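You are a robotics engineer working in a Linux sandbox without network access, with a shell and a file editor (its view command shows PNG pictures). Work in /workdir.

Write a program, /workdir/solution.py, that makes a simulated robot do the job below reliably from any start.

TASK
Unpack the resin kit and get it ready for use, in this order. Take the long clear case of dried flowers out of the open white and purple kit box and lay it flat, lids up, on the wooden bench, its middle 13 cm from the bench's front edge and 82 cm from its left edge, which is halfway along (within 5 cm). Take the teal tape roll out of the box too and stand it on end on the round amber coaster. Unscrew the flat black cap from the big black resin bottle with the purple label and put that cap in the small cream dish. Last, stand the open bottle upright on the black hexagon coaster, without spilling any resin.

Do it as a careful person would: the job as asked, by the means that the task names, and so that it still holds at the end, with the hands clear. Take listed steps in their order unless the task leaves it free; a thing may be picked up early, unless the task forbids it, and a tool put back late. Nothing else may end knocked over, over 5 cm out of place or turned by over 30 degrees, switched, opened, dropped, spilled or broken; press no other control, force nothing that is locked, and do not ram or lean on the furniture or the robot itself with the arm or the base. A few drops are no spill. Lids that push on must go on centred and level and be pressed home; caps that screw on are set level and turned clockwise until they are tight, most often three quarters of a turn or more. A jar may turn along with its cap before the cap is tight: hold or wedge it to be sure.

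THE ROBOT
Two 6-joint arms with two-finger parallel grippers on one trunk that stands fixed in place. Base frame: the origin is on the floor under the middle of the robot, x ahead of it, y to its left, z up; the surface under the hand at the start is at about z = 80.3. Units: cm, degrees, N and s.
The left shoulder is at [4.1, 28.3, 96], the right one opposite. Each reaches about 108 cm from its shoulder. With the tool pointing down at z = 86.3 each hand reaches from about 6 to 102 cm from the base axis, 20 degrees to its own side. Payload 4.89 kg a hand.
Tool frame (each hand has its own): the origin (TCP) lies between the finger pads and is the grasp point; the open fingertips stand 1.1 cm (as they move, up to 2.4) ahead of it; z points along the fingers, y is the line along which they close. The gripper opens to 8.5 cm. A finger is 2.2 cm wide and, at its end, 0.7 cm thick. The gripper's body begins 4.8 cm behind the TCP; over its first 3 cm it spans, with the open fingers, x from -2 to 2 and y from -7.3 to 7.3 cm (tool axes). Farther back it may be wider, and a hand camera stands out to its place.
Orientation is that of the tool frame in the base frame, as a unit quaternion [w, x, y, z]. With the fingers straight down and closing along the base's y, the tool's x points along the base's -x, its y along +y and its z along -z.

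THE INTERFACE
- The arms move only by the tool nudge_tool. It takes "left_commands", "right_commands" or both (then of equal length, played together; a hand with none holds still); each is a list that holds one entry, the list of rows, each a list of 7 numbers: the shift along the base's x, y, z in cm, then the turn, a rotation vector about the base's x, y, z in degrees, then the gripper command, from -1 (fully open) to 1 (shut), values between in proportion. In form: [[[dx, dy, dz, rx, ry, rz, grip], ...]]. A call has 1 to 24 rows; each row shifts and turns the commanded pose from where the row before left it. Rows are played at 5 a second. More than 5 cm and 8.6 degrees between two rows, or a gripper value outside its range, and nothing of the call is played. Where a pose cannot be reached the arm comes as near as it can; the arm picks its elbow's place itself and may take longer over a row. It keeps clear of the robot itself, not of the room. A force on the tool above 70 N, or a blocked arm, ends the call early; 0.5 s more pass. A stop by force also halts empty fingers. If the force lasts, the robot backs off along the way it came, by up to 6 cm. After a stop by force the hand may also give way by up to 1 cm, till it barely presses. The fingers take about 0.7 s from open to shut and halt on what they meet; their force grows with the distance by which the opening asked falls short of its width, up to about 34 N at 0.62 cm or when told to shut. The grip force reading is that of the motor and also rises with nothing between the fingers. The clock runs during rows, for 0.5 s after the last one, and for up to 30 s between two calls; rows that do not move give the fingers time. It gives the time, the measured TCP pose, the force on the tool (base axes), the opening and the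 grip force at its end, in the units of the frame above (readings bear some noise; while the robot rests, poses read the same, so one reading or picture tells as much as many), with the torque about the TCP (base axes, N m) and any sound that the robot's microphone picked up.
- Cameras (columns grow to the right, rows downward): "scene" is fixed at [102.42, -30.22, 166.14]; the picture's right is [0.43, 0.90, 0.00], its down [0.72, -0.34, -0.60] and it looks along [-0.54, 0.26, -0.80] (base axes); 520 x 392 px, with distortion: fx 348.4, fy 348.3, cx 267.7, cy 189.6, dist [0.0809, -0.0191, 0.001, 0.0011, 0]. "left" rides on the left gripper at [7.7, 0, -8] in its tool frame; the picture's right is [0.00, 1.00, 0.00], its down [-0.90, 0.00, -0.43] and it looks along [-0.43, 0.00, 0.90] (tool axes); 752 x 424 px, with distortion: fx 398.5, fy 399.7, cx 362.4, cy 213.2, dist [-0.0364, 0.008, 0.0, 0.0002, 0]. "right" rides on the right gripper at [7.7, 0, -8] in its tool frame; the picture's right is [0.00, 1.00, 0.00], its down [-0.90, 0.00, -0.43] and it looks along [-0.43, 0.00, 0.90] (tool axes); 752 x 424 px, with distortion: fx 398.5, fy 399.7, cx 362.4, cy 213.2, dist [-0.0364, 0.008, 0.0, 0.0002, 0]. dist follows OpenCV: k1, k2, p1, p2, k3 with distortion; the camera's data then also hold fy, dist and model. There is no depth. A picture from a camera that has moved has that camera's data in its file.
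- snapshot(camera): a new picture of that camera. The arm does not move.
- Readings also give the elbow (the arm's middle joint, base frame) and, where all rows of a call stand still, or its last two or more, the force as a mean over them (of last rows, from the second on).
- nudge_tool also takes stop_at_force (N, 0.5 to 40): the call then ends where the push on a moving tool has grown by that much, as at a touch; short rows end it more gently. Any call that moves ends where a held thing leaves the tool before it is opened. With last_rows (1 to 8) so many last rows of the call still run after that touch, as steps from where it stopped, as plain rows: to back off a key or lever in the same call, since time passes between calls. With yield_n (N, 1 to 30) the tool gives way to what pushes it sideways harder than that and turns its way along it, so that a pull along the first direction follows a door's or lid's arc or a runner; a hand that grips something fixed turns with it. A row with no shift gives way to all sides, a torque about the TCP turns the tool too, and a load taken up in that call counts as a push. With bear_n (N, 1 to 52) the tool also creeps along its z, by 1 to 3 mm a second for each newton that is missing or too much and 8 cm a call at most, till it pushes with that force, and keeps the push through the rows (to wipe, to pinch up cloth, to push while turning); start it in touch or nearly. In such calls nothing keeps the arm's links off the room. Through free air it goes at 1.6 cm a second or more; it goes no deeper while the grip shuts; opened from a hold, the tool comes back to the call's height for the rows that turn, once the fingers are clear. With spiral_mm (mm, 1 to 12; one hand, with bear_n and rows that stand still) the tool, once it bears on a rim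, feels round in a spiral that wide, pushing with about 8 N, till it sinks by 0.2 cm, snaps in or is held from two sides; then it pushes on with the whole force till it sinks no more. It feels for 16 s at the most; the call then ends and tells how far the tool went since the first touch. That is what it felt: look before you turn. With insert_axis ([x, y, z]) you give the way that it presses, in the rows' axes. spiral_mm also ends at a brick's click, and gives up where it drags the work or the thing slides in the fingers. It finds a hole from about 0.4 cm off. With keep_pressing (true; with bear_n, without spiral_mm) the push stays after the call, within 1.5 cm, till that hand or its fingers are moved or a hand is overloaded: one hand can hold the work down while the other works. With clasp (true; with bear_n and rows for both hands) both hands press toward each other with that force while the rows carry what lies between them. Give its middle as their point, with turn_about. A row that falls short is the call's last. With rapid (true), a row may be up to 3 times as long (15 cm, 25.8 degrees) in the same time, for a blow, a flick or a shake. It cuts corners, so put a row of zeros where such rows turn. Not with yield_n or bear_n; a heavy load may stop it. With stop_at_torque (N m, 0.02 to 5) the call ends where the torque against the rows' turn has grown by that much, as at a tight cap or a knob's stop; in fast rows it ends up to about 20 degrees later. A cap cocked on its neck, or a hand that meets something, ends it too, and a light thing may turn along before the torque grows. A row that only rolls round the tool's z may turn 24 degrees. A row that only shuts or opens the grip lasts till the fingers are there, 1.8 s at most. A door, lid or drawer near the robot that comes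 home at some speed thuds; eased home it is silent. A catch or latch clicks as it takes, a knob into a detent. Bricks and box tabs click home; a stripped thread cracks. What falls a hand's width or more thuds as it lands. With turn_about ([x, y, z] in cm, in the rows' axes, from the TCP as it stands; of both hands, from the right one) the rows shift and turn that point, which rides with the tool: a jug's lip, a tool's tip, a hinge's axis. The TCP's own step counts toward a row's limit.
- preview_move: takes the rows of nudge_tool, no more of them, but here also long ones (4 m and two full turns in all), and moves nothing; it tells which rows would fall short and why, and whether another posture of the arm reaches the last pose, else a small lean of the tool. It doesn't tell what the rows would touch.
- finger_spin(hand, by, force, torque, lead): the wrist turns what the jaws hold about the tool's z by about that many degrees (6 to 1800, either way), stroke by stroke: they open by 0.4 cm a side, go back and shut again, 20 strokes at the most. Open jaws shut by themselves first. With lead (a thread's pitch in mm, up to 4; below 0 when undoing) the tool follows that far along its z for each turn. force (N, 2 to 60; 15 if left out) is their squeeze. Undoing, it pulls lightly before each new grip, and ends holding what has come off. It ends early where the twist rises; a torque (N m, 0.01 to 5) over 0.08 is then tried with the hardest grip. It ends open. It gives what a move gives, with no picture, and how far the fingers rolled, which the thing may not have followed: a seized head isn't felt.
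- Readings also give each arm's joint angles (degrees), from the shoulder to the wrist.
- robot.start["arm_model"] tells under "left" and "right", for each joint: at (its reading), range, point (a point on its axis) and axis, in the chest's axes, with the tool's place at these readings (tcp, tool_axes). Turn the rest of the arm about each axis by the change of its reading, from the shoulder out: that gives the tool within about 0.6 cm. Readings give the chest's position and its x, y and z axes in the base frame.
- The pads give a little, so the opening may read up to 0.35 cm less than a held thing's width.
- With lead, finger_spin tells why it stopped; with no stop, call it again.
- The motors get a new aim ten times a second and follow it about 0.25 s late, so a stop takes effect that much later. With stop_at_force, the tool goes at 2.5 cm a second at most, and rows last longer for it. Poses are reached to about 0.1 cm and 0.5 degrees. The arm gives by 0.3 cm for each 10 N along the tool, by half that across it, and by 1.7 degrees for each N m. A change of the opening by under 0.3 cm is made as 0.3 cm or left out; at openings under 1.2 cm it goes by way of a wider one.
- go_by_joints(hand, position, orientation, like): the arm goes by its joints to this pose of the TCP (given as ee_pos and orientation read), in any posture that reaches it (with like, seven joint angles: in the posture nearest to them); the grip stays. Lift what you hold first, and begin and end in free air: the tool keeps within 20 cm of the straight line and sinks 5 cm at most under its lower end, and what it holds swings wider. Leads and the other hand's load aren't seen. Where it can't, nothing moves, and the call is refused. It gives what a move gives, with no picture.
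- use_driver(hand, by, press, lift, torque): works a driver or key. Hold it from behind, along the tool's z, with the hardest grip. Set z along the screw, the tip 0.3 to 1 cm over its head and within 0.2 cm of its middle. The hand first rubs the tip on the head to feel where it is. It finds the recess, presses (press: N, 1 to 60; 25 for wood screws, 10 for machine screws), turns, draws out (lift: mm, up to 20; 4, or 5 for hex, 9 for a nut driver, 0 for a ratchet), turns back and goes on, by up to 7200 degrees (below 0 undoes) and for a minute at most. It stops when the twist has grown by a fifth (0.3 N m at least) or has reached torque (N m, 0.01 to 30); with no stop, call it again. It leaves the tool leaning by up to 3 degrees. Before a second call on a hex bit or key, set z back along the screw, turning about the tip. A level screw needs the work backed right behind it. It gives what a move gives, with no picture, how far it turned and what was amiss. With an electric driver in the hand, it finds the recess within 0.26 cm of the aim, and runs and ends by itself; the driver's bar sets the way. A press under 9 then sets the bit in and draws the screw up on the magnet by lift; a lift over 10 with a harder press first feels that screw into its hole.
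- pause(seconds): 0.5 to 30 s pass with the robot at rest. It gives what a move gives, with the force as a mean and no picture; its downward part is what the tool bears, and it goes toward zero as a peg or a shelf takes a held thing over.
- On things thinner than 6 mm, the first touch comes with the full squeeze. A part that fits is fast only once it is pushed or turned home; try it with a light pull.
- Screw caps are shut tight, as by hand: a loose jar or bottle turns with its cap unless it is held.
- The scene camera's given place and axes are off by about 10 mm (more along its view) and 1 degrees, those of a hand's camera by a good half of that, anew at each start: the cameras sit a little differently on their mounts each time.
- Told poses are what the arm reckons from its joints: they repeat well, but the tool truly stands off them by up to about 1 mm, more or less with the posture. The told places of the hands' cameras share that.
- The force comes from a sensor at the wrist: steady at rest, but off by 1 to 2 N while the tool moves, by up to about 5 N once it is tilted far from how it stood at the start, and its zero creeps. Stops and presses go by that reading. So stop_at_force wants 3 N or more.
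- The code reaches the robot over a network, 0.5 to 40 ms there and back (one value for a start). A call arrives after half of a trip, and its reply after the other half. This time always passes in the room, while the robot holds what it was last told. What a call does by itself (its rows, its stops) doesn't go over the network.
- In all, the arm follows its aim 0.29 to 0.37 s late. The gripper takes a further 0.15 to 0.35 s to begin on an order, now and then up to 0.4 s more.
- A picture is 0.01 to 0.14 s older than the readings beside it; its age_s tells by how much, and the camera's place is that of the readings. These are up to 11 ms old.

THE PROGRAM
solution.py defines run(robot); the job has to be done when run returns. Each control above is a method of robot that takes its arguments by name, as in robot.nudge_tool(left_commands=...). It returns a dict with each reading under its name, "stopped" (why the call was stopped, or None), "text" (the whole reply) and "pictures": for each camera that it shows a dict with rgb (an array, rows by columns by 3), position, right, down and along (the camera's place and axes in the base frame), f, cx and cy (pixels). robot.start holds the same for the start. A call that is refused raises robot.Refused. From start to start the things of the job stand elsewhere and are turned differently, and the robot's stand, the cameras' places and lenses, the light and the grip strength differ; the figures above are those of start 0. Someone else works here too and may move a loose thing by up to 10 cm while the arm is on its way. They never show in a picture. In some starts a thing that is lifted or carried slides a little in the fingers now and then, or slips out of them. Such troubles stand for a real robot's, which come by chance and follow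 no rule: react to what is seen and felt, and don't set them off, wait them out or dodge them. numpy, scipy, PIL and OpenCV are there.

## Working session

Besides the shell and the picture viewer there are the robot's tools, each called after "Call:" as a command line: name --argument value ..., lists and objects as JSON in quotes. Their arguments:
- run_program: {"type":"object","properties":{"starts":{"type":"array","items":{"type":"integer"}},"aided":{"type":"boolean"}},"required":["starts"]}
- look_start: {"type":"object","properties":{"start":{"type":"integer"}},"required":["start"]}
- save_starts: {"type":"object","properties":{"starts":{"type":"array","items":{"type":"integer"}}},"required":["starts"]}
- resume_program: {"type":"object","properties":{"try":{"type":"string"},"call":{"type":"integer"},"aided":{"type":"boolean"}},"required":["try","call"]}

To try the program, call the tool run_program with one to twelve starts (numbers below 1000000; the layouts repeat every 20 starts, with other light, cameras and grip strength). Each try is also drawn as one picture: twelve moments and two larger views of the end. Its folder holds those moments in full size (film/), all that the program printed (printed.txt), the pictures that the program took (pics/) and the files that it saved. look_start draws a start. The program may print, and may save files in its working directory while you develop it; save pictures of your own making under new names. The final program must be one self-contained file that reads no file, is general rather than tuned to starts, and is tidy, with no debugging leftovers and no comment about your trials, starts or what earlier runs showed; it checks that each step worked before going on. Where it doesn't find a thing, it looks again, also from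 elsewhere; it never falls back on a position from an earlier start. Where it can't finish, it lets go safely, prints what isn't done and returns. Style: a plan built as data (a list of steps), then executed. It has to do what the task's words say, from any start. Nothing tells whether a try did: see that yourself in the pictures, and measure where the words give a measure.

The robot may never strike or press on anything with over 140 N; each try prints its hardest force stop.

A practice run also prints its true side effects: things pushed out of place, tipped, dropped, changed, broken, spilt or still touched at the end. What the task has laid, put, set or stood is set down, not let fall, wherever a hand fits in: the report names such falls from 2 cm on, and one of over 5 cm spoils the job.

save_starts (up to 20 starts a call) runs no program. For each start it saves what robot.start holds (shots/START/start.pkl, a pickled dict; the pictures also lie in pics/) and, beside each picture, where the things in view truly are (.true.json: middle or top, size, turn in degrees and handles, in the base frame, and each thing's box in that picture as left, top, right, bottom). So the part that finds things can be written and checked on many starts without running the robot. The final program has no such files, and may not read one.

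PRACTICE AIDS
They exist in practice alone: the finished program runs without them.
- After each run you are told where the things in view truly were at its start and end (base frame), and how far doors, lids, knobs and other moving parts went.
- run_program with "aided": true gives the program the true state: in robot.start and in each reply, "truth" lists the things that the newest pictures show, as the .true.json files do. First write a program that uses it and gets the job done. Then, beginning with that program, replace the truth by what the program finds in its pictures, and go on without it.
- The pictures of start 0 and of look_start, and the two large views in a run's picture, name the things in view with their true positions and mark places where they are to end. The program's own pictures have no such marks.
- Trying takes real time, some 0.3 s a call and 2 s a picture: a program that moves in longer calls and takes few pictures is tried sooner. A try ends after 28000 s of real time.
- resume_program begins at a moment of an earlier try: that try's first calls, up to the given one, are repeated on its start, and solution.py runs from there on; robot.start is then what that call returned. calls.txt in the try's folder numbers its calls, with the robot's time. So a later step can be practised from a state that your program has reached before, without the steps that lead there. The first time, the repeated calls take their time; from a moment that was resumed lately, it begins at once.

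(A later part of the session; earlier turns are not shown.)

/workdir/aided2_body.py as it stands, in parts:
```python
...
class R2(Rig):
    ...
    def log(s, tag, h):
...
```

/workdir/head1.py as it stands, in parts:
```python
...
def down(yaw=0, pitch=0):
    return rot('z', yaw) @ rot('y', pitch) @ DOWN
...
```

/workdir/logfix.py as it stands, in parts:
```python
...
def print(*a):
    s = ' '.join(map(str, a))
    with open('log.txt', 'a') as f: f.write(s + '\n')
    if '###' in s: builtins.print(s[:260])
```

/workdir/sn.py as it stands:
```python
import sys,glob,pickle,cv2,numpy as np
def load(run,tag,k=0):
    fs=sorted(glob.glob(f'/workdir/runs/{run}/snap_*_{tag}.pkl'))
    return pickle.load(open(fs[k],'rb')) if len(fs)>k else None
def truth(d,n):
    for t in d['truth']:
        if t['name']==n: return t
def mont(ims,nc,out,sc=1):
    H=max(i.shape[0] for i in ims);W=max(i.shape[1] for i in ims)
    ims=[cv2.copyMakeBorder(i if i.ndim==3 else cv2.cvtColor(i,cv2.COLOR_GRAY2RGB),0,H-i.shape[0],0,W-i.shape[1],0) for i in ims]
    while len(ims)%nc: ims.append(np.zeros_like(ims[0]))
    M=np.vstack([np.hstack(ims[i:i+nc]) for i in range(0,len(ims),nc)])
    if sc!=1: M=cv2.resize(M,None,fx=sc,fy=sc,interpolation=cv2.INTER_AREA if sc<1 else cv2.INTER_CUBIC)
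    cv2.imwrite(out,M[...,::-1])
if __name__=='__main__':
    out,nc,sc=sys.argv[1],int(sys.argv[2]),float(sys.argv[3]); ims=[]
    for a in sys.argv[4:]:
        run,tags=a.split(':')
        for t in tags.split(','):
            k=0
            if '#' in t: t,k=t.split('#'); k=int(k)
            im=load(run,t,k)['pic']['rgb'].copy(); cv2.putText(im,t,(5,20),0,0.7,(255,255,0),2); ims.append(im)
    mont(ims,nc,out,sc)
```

View /workdir/view/a.png

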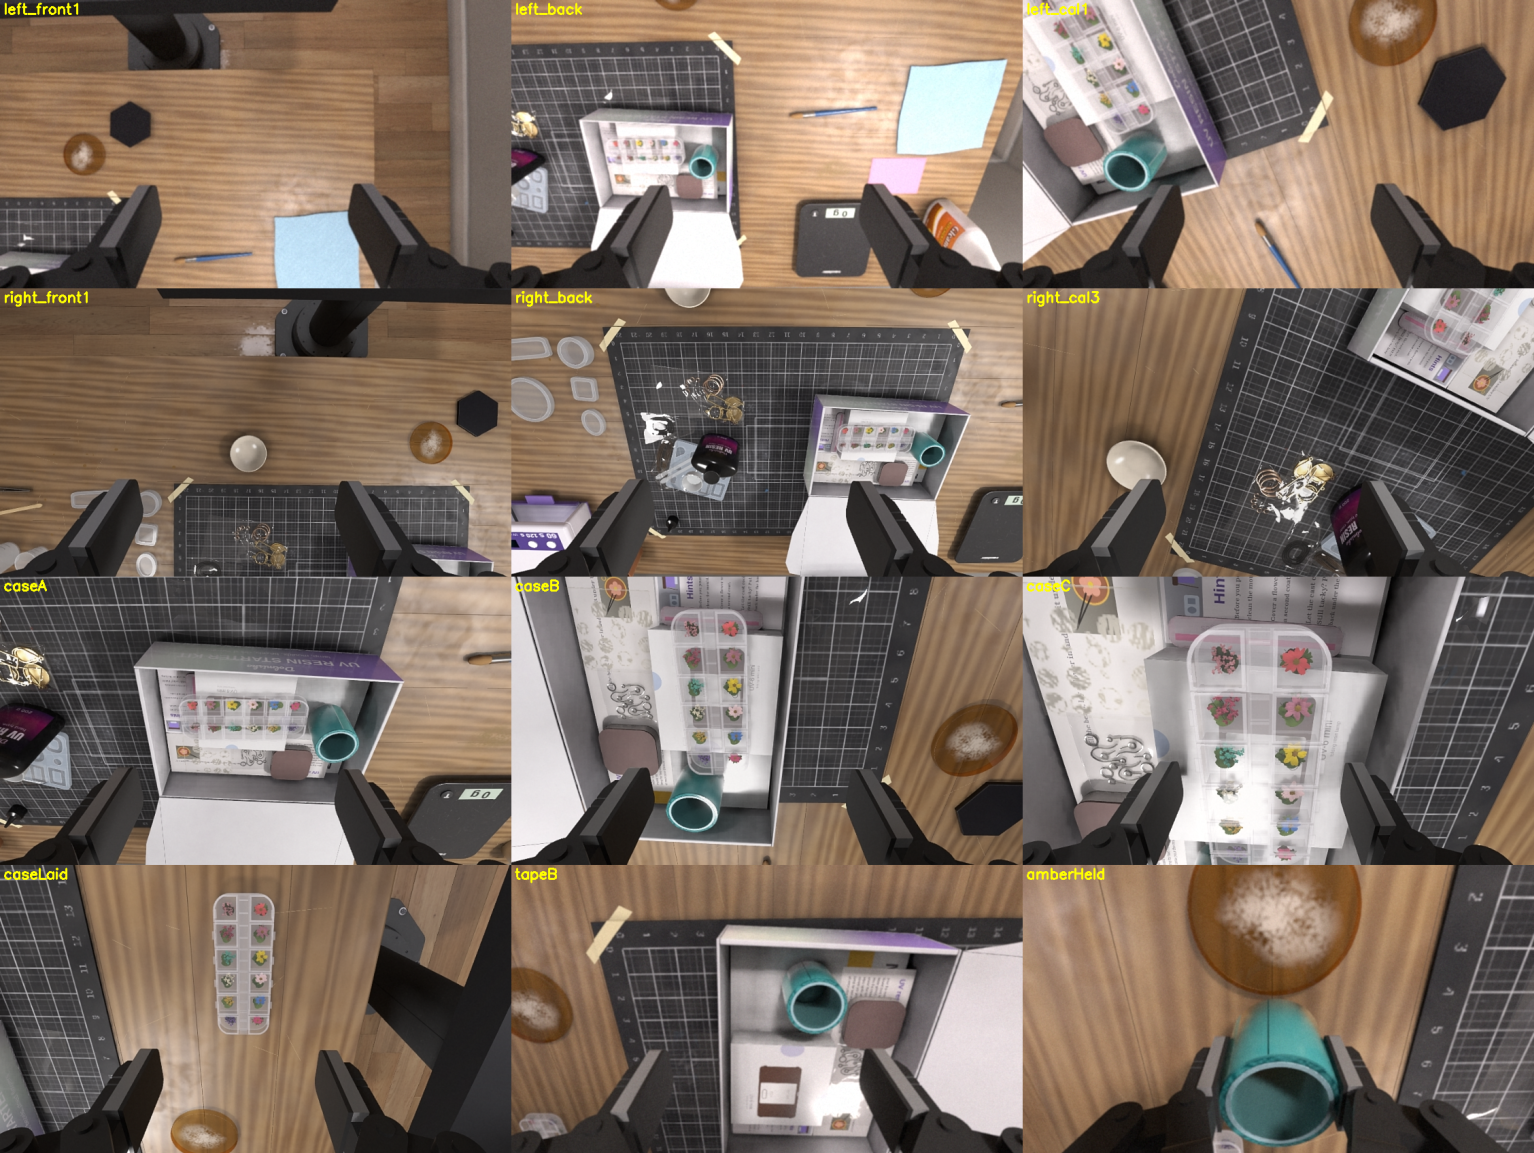

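View /workdir/view/b.png

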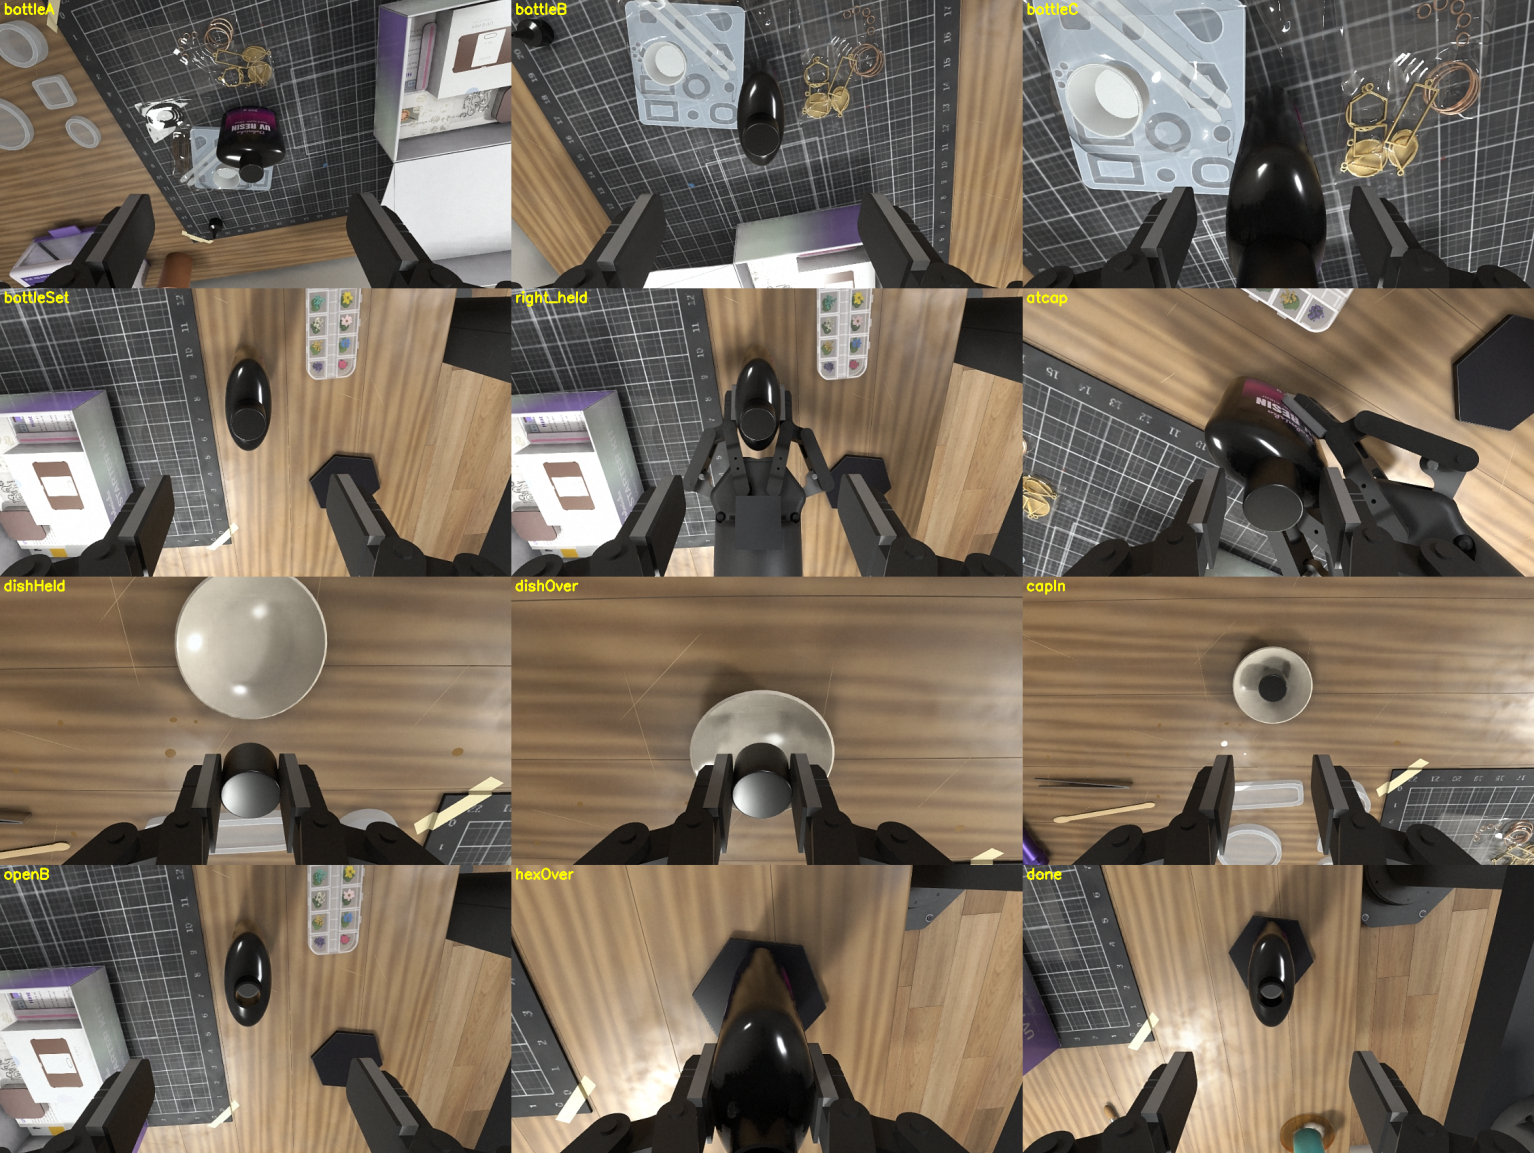

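```bash
cd /workdir
cat > p1_geom.py <<'E'
"""Unpack the resin kit: lay out the flower case and the tape roll, open the resin bottle and stand it on its coaster.

Lengths are in cm, angles in degrees and positions in the robot's base frame.
"""
from dataclasses import dataclass, replace
from functools import lru_cache
from itertools import combinations

import cv2
import numpy as np
from scipy.optimize import least_squares
from scipy.spatial.transform import Rotation

UP = np.array([0.0, 0.0, 1.0])
TOOL_DOWN = np.diag([-1.0, 1.0, -1.0])
CAMERA_AT = np.array([7.7, 0.0, -8.0])
CAMERA_LEAN = 25.5
FULL_OPENING = 8.5


# ---------------------------------------------------------------- geometry

def turn(axis, degrees):
    """Rotation matrix about the base's x, y or z axis."""
    c, s = np.cos(np.radians(degrees)), np.sin(np.radians(degrees))
    return np.array({"x": [[1, 0, 0], [0, c, -s], [0, s, c]],
                     "y": [[c, 0, s], [0, 1, 0], [-s, 0, c]],
                     "z": [[c, -s, 0], [s, c, 0], [0, 0, 1]]}[axis])


def pointing_down(yaw=0.0, pitch=0.0):
    """Tool axes with the camera looking towards yaw; a negative pitch swings the fingers that way too."""
    return turn("z", yaw) @ turn("y", pitch) @ TOOL_DOWN


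def heading(yaw):
    return turn("z", yaw)[:, 0]


def bearing(vector):
    return float(np.degrees(np.arctan2(vector[1], vector[0])))


def nearest_angle(angle, to, period=180.0):
    return (angle - to + period / 2) % period - period / 2 + to


def at_height(point, z):
    return np.array([point[0], point[1], z], float)


def gap(a, b):
    """Horizontal distance."""
    return float(np.hypot(a[0] - b[0], a[1] - b[1]))


def fingertip_lead(opening):
    """How far the fingertips stand ahead of the TCP: they swing forward on 5.7 cm links as they close."""
    return 5.715 * np.sqrt(1 - (opening / 11.43 - 0.096) ** 2) - 3.255


def view_pose(target, distance, yaw, lean):
    """Tool pose whose camera looks at the target from that distance, lean degrees off straight down."""
    axes = pointing_down(yaw, CAMERA_LEAN - lean)
    along = np.sin(np.radians(lean)) * heading(yaw) - np.cos(np.radians(lean)) * UP
    return np.asarray(target, float) - distance * along - axes @ CAMERA_AT, axes


def ring(a, b, z, n=24):
    t = np.linspace(0, 2 * np.pi, n, endpoint=False)
    return np.stack([a * np.cos(t), b * np.sin(t), np.full(n, float(z))], 1)


def sample(image, pixels):
    """Bilinear samples of an image at an (n, 2) array of pixels."""
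    px = np.asarray(pixels, np.float32)
    return cv2.remap(image, px[None, :, 0], px[None, :, 1], cv2.INTER_LINEAR)[0]


@dataclass(frozen=True)
class Grid:
    """A horizontal raster: rows run along x, columns along y."""
    corner: tuple
    shape: tuple
    cell: float

    @staticmethod
    def around(centre, half_x, half_y, cell):
        shape = (2 * int(half_x / cell) + 1, 2 * int(half_y / cell) + 1)
        return Grid((centre[0] - shape[0] // 2 * cell, centre[1] - shape[1] // 2 * cell), shape, cell)

    def place(self, row, column, z=0.0):
        x, y = self.corner[0] + row * self.cell, self.corner[1] + column * self.cell
        return np.stack([x, y, np.full(np.shape(x), float(z))], -1)

    def index(self, points):
        """Rows and columns of the cells nearest to the points."""
        cells = np.rint((np.asarray(points)[..., :2] - self.corner) / self.cell).astype(int)
        cells = np.clip(cells, 0, np.array(self.shape) - 1)
        return cells[..., 0], cells[..., 1]

    def points(self, z=0.0):
        return self.place(*np.indices(self.shape), z)


# ---------------------------------------------------------------- pictures

class Shot:
    """A hand camera's picture with its geometry and the mask of what the fingers leave visible."""

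    def __init__(self, picture, opening, mount=np.zeros(6)):
        self.rgb = np.ascontiguousarray(picture["rgb"])
        self.focal = np.array([picture["f"], picture.get("fy", picture["f"])], float)
        self.centre = np.array([picture["cx"], picture["cy"]], float)
        self.dist = np.array(picture.get("dist", np.zeros(5)), float)
        self.told_position = np.array(picture["position"], float)
        axes = np.array([picture["right"], picture["down"], picture["along"]], float).T
        self.told_axes = Rotation.from_matrix(axes).as_matrix()
        self.set_mount(mount)
        self.clear = self._clear_of_fingers(opening, mount)

    def set_mount(self, mount):
        """Correct the told pose by the mount's shift and turn, both in the camera's own axes."""
        self.position = self.told_position + self.told_axes @ mount[:3]
        self.axes = self.told_axes @ Rotation.from_rotvec(mount[3:], degrees=True).as_matrix()

    def _clear_of_fingers(self, opening, mount):
        tool_axes = self.told_axes @ np.array([[0, 1, 0], [-0.903, 0, -0.43], [-0.43, 0, 0.903]])
        tip, inner = fingertip_lead(opening), opening / 2
        pad = [(x, inner + y, tip + z) for x in (-1.2, 1.2) for y in (-0.1, 0.9) for z in (0.1, -5.0)]
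        link = [(x, inner + y, tip + z) for x in (-1.5, 1.7) for y, z in ((0, -3.4), (2.4, -2.6), (5, -6.5), (-1, -6.5))]
        clear = np.ones(self.rgb.shape[:2], np.uint8)
        for side in (1, -1):
            for part in (pad, link):
                points = self.told_position + (np.array(part) * [1, side, 1] - CAMERA_AT) @ tool_axes.T
                cv2.fillConvexPoly(clear, cv2.convexHull(self.project(points).astype(np.int32)), 0)
        margin = 9 if np.any(mount) else 51
        clear[[0, -1]] = clear[:, [0, -1]] = 1
        clear = cv2.erode(clear, np.ones((margin, margin), np.uint8))
        clear[[0, -1]] = clear[:, [0, -1]] = 0
        return clear.astype(np.float32)

    def project(self, points):
        local = (np.asarray(points, float) - self.position) @ self.axes
        flat = np.clip(local[..., :2] / np.maximum(local[..., 2:], 0.5), -2.0, 2.0)
        x, y = flat[..., 0], flat[..., 1]
        k1, k2, p1, p2, k3 = self.dist
        r2 = np.minimum(x * x + y * y, 2.0)
        radial = 1 + r2 * (k1 + r2 * (k2 + r2 * k3))
        bent = np.stack([x * radial + 2 * p1 * x * y + p2 * (r2 + 2 * x * x),
                         y * radial + 2 * p2 * x * y + p1 * (r2 + 2 * y * y)], -1)
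        return bent * self.focal + self.centre

    def local_rays(self, pixels):
        """Unit rays through the pixels, in the camera's own axes."""
        bent = (np.asarray(pixels, float).reshape(-1, 1, 2) - self.centre) / self.focal
        rays = np.c_[cv2.undistortPoints(bent, np.eye(3), self.dist)[:, 0], np.ones(len(bent))]
        return rays / np.linalg.norm(rays, axis=1, keepdims=True)

    def plan_view(self, image, grid, z):
        """The image laid onto the level plane at z, and where that is valid."""
        px = self.project(grid.points(z)).astype(np.float32)
        valid = cv2.remap(self.clear, px[..., 0], px[..., 1], cv2.INTER_LINEAR) > 0.99
        return cv2.remap(image, px[..., 0], px[..., 1], cv2.INTER_LINEAR), valid


def closest_approach(origin_a, ray_a, origin_b, ray_b):
    """For pairs of rays: the signed distance by which they miss each other, and the point between them."""
    normal = np.cross(ray_a, ray_b)
    size = np.linalg.norm(normal, axis=1) + 1e-9
    between = origin_b - origin_a
    reach = np.sum(np.cross(between, ray_b) * normal, 1) / size ** 2
    miss = np.sum(between * normal, 1) / size
    return miss, origin_a + reach[:, None] * ray_a + (miss / size / 2)[:, None] * normal


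def calibrate(shots, surface_z):
    """Find how the camera sits on its mount, so that rays to the same detail meet.

    Returns the mount's correction and the matched details' places, or None if too few agree.
    """
    sift = cv2.SIFT_create(nfeatures=2500, contrastThreshold=0.015)
    features = []
    for shot in shots:
        grey = cv2.cvtColor(shot.rgb, cv2.COLOR_RGB2GRAY)
        keys, descriptors = sift.detectAndCompute(grey, shot.clear.astype(np.uint8))
        if len(keys) > 10:
            features.append((shot, shot.local_rays([k.pt for k in keys]), descriptors))
    pairs = []
    for (a, rays_a, marks_a), (b, rays_b, marks_b) in combinations(features, 2):
        found = [(m.queryIdx, m.trainIdx) for m, n in cv2.BFMatcher().knnMatch(marks_a, marks_b, k=2)
                 if m.distance < 0.75 * n.distance]
        if found:
            i, j = np.array(found).T
            pairs.append((a, rays_a[i], b, rays_b[j]))
    if not pairs:
        return None

    def meet(mount):
        for shot in shots:
            shot.set_mount(mount)
        met = [closest_approach(a.position, rays_a @ a.axes.T, b.position, rays_b @ b.axes.T)
               for a, rays_a, b, rays_b in pairs]
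        return np.concatenate([m[0] for m in met]), np.concatenate([m[1] for m in met])

    mount = np.zeros(6)
    for tolerance in (2.5, 0.6, 0.2):
        miss, points = meet(mount)
        keep = (np.abs(miss) < tolerance) & (np.abs(points[:, 2] - surface_z - 5) < 9)
        if keep.sum() < 40:
            return None
        mount = least_squares(lambda m: np.r_[meet(m)[0][keep], 0.05 * m], mount,
                              loss="cauchy", f_scale=tolerance / 4).x
    return mount, meet(mount)[1][keep]
E
cat > t_cal.py <<'E'
import glob,os,pickle,time,sys
from p1_geom import *
from sn import *
runs=[os.path.basename(r) for r in sorted(glob.glob('runs/00[56]_*'))]
out={}
for run in runs:
  for h in ('left','right'):
    res=[]
    for tags in (['front1','front2','back','cal1','cal2','cal3'],['front2','back','cal1','cal3'],['cal1','cal2','cal3']):
        shots=[Shot(load(run,h+'_'+t)['pic'],8.5) for t in tags]
        t=time.time(); r=calibrate(shots,80.3)
        if r is None: print(run,h,None); continue
        m,P=r; res.append(m)
        z=P[:,2]; hist,e=np.histogram(z,np.arange(78,83,0.05)); 
        if len(res)==1: out[run,h]=m; print(run,h,m.round(2),len(P),'zmode %.2f'%(e[np.convolve(hist,[1,2,1],'same').argmax()]+.025),'%.1fs'%(time.time()-t),end=' ')
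        else: print((m-res[0]).round(2),len(P),end=' ')
    print()
pickle.dump(out,open('mounts.pkl','wb'))
E
python3 t_cal.py
```

```text
005_start1 left [-0.61  0.34  0.12 -0.63 -0.06 -0.16] 992 zmode 80.27 1.2s [ 0.02  0.02  0.    0.02 -0.03  0.02] 337 [-0.12 -0.14  0.34 -0.19  0.24 -0.75] 275 
005_start1 right [ 0.5   0.31  0.03 -0.12 -0.03 -0.05] 1627 zmode 80.42 1.4s [ 0.01 -0.04  0.02 -0.02 -0.02 -0.09] 495 [ 0.01 -0.18  0.27 -0.22 -0.02  0.16] 182 
005_start7 left [-0.14  0.42  0.4  -0.29  0.3   0.16] 877 zmode 80.17 1.2s [ 0.02  0.2  -0.17  0.14 -0.05  0.22] 265 [ 0.03  0.05 -0.12  0.04 -0.04 -0.37] 206 
005_start7 right [-0.35 -0.08  0.59  0.4  -0.02 -0.01] 773 zmode 80.32 0.9s [ 0.02  0.03 -0.03  0.03 -0.02 -0.08] 235 [ 0.07 -0.    0.19  0.01 -0.12  0.18] 107 
006_start10 left [-0.31  0.38  1.   -0.54 -0.26  0.06] 1175 zmode 80.37 0.8s [ 0.04 -0.02  0.07  0.03 -0.06 -0.1 ] 420 [-0.05  0.08  0.35  0.09  0.12 -0.69] 365 
006_start10 right [ 0.54 -0.6  -0.68 -0.23 -0.3   0.08] 1303 zmode 80.22 0.9s [-0.03  0.19 -0.06  0.16  0.05 -0.09] 417 [ 0.05  0.06  0.32  0.09 -0.1   0.36] 160 
006_start2 left [0.27 0.37 1.01 0.35 0.05 0.34] 1143 zmode 80.37 0.7s [-0.05 -0.12  0.11 -0.05  0.09 -0.13] 390 [-0.14 -0.19  0.13 -0.25  0.26 -0.7 ] 201 
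006_start2 right [ 0.21  0.25  0.03  0.28  0.06 -0.3 ] 1127 zmode 80.42 1.3s [-0.07 -0.1   0.06 -0.06  0.13 -0.02] 378 [-0.1  -0.05  0.16 -0.07  0.16  0.23] 145 
006_start3 left [-0.65  0.52  0.37  0.03 -0.42 -0.35] 1089 zmode 80.37 1.0s [-0.01 -0.12  0.15  0.    0.03 -0.26] 394 [-0.12 -0.22  0.42 -0.3   0.25 -1.03] 300 
006_start3 right [ 0.46  0.21 -0.27 -0.19  0.17 -0.25] 1780 zmode 80.37 0.9s [ 0.   -0.01  0.02  0.   -0.01 -0.11] 479 [ 0.06  0.03  0.05  0.03 -0.11  0.49] 236 
006_start4 left [ 0.1   0.21  1.85 -0.68  0.05 -0.62] 959 zmode 80.37 1.2s [ 0.08  0.27 -0.12  0.23 -0.16  0.16] 317 [ 0.13  0.03  0.24  0.04 -0.26  0.04] 254 
006_start4 right [-0.57 -0.19  0.88 -0.35 -0.26  0.19] 1340 zmode 80.22 1.3s [-0.02  0.01  0.    0.03  0.04 -0.05] 374 [-0.04 -0.    0.13 -0.    0.08 -0.04] 151 
006_start5 left [-0.47 -0.27  0.2  -0.27  0.2   0.2 ] 910 zmode 80.07 1.1s [ 0.11  0.23 -0.11  0.16 -0.19  0.13] 316 [-0.01 -0.07  0.09 -0.09  0.01 -0.58] 202 
006_start5 right [-0.07  0.29 -0.24  0.29 -0.33  0.33] 1296 zmode 80.32 1.2s [ 0.03  0.01 -0.02  0.   -0.05  0.02] 416 [ 0.01 -0.05  0.1  -0.05 -0.02  0.06] 165 
006_start6 left [-0.25  0.1  -0.27  0.18  0.02  0.54] 1052 zmode 80.22 0.8s [ 0.01  0.04 -0.05 -0.01 -0.02  0.14] 355 [-0.08  0.05  0.09  0.06  0.15 -0.37] 240 
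006_start6 right [ 0.48  0.42  0.03  0.24 -0.25  0.2 ] 1533 zmode 80.32 1.1s [-0.02  0.08 -0.02  0.07  0.03 -0.08] 478 [-0.05  0.19  0.14  0.25  0.09 -0.45] 186 
006_start8 left [-1.08 -0.42  0.21 -0.04 -0.26 -0.28] 728 zmode 80.22 1.5s [ 0.02  0.08  0.06  0.15 -0.02 -0.15] 243 [ 0.08 -0.11 -0.12 -0.13 -0.16  0.05] 231 
006_start8 right [-0.53  0.02 -0.26  0.53 -0.37  0.19] 1460 zmode 80.37 1.1s [ 0.03 -0.   -0.    0.   -0.05 -0.04] 403 [ 0.01 -0.13  0.06 -0.16 -0.02 -0.07] 167 
006_start9 left [-0.36  0.58 -0.63  0.08 -0.1   0.56] 1127 zmode 80.32 1.3s [ 0.04 -0.03  0.07  0.04 -0.06 -0.08] 411 [ 0.15 -0.06 -0.01 -0.08 -0.27  0.26] 328 
006_start9 right [ 0.47  0.23 -0.2  -0.39 -0.29 -0.42] 2399 zmode 80.47 1.3s [-0.11  0.04  0.01  0.05  0.19 -0.02] 723 [-0.21 -0.2   0.28 -0.24  0.37 -0.07] 300 
```

```bash
cd /workdir
cat > t_col.py <<'E'
import glob,os,pickle
from p1_geom import *
from sn import *
M=pickle.load(open('mounts.pkl','rb'))
runs=[os.path.basename(r) for r in sorted(glob.glob('runs/00[56]_*'))]
def feat(rgb):
    l=np.log(rgb.astype(np.float32)+10)
    return np.stack([l.mean(-1),l[...,0]-l[...,2],l[...,1]-(l[...,0]+l[...,2])/2],-1)
R={}
for run in runs:
  for f in sorted(glob.glob(f'runs/{run}/snap_*pkl')):
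    d=pickle.load(open(f,'rb')); h=f.split('_')[-2]; tag=f.split('_')[-1][:-4]
    if tag not in('front1','front2','back','cal1','cal2','cal3','caseA','bottleA','bottleB','tapeA','tapeB','caseLaid','capIn','tapeStood','dishHeld','amberHeld','openA'): continue
    s=Shot(d['pic'],d['width'],M[run,h]); F=feat(s.rgb)
    if tag=='front1':
        g=truth(d,'craft bench')['top']; P=Grid.around((g[0],30 if h=='left' else -40),10,25,1).points(80).reshape(-1,3)
        wood=np.median(sample(F,s.project(P)),0); R.setdefault('wood abs',[]).append(wood); W=locals().setdefault('W',{}); W[h]=wood
    def add(name,P):
        px=s.project(P); ok=sample(s.clear,px)>0.99
        if ok.mean()>0.9: R.setdefault(name,[]).append(np.median(sample(F,px)[ok],0)-W[h])
    T=lambda n: np.array(truth(d,n)['centre']) if truth(d,n) else np.array([999,999,0.])
    add('amber rim',ring(3.7,3.7,0.3)+T('amber resin coaster')); add('amber mid',ring(1,1,0.3)+T('amber resin coaster'))
    add('hex',ring(3,3,0.3)+T('black hexagon coaster')); add('dish',ring(2.9,2.9,0.6)+T('cream trinket dish'))
    add('tape',ring(1.5,1.5,2.4)+T('teal tape roll'))
    b=truth(d,'black resin bottle')
    if b: add('bottle',ring(2.8,1.2,3)@turn('z',b['yaw']).T+b['centre'])
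    g=np.array(truth(d,'craft bench')['top'])
    add('mat',ring(3,3,0.3)+g+[20,8,0]); add('wood',ring(2,6,0)+g+[8,-2,0]); add('wood2',ring(2,6,0)+g+[15,42,0]); add('mould',ring(2,2,2)+g+[17.5,-35.5,0]);add('mould2',ring(2,2,1)+g+[26,-47,0])
for k,v in R.items():
    v=np.array(v); print(k.ljust(10),len(v),*[np.percentile(v[:,i],[0,5,50,95,100]).round(2) for i in range(3)])
# bottle profile
ims=[]
for run,tag in (('006_start5','openA'),('006_start5','bottleA'),('006_start5','left_prehold'),('006_start4','openA'),('006_start4','bottleA'),('006_start4','left_prehold')):
    d=load(run,tag); h='left' if 'left' in tag else 'right'; s=Shot(d['pic'],d['width'],M[run,h]); b=truth(d,'black resin bottle')
    o=np.array(b['centre'])-[0,0,5.7]; Rz=turn('z',b['yaw']); c=s.project(o+[0,0,6]).astype(int); k=3
    x0,y0=max(0,c[0]-85),max(0,c[1]-85)
    im=cv2.resize((255*(s.rgb[y0:y0+170,x0:x0+170]/255.)**0.6).astype(np.uint8),None,fx=k,fy=k,interpolation=cv2.INTER_CUBIC)
    parts=[np.vstack([ring(3.9,1.85,0),ring(4,1.9,0.4),ring(4,1.9,7.8),ring(3.75,1.8,8.6),ring(3.0,1.6,9.3),ring(1.4,1.3,9.8)]), np.vstack([ring(1.4,1.4,10),ring(1.4,1.4,12.2)]) if tag!='openA' else np.vstack([ring(1.2,1.2,10),ring(1.2,1.2,11.4)])]
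    for P in parts:
        px=(s.project(P@Rz.T+o)-[x0,y0]+0.5)*k-0.5; cv2.polylines(im,[cv2.convexHull(px.astype(np.int32))],True,(0,255,0),1)
    ims.append(im)
mont(ims,3,'view/a.png')
E
python3 t_col.py
```

```text
wood abs   20 [4.66 4.72 4.86 5.07 5.17] [0.27 0.31 0.41 0.49 0.51] [-0.   -0.    0.03  0.04  0.05]
amber rim  44 [-0.74 -0.67 -0.49 -0.24 -0.15] [0.31 0.43 0.49 0.55 0.58] [0.08 0.09 0.1  0.11 0.12]
amber mid  64 [-0.39  0.08  0.26  0.41  0.49] [-0.85 -0.36 -0.24 -0.21 -0.2 ] [-0.03 -0.03 -0.02 -0.01  0.22]
hex        71 [-1.34 -1.23 -1.01 -0.5  -0.08] [-0.5  -0.49 -0.47 -0.44 -0.43] [-0.09 -0.08 -0.07 -0.04 -0.03]
wood2      48 [-0.12 -0.06  0.11  0.33  0.44] [-0.21 -0.16 -0.08  0.02  0.05] [-0.03 -0.03 -0.01  0.    0.01]
tape       79 [-1.32 -0.95 -0.65 -0.37 -0.18] [-0.97 -0.95 -0.86 -0.75 -0.68] [0.1  0.13 0.17 0.2  0.21]
mat        78 [-0.8  -0.58 -0.36  0.01  0.1 ] [-0.46 -0.46 -0.45 -0.43 -0.42] [-0.05 -0.04 -0.04 -0.03 -0.03]
wood       87 [-0.43 -0.11  0.09  0.26  0.41] [-0.11 -0.06 -0.02  0.04  0.06] [-0.03 -0.    0.01  0.01  0.02]
dish       48 [0.16 0.23 0.46 0.57 0.61] [-0.34 -0.33 -0.31 -0.29 -0.28] [-0.01 -0.01 -0.01 -0.   -0.  ]
bottle     52 [-1.34 -1.32 -1.08 -0.89 -0.8 ] [-0.42 -0.41 -0.39 -0.38 -0.37] [-0.05 -0.03 -0.02 -0.02 -0.01]
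mould      33 [0.14 0.24 0.4  0.53 0.58] [-0.44 -0.44 -0.43 -0.42 -0.42] [-0.04 -0.04 -0.03 -0.03 -0.02]
mould2     12 [-0.01  0.05  0.21  0.37  0.37] [-0.34 -0.34 -0.33 -0.32 -0.32] [-0.03 -0.03 -0.03 -0.03 -0.02]
```

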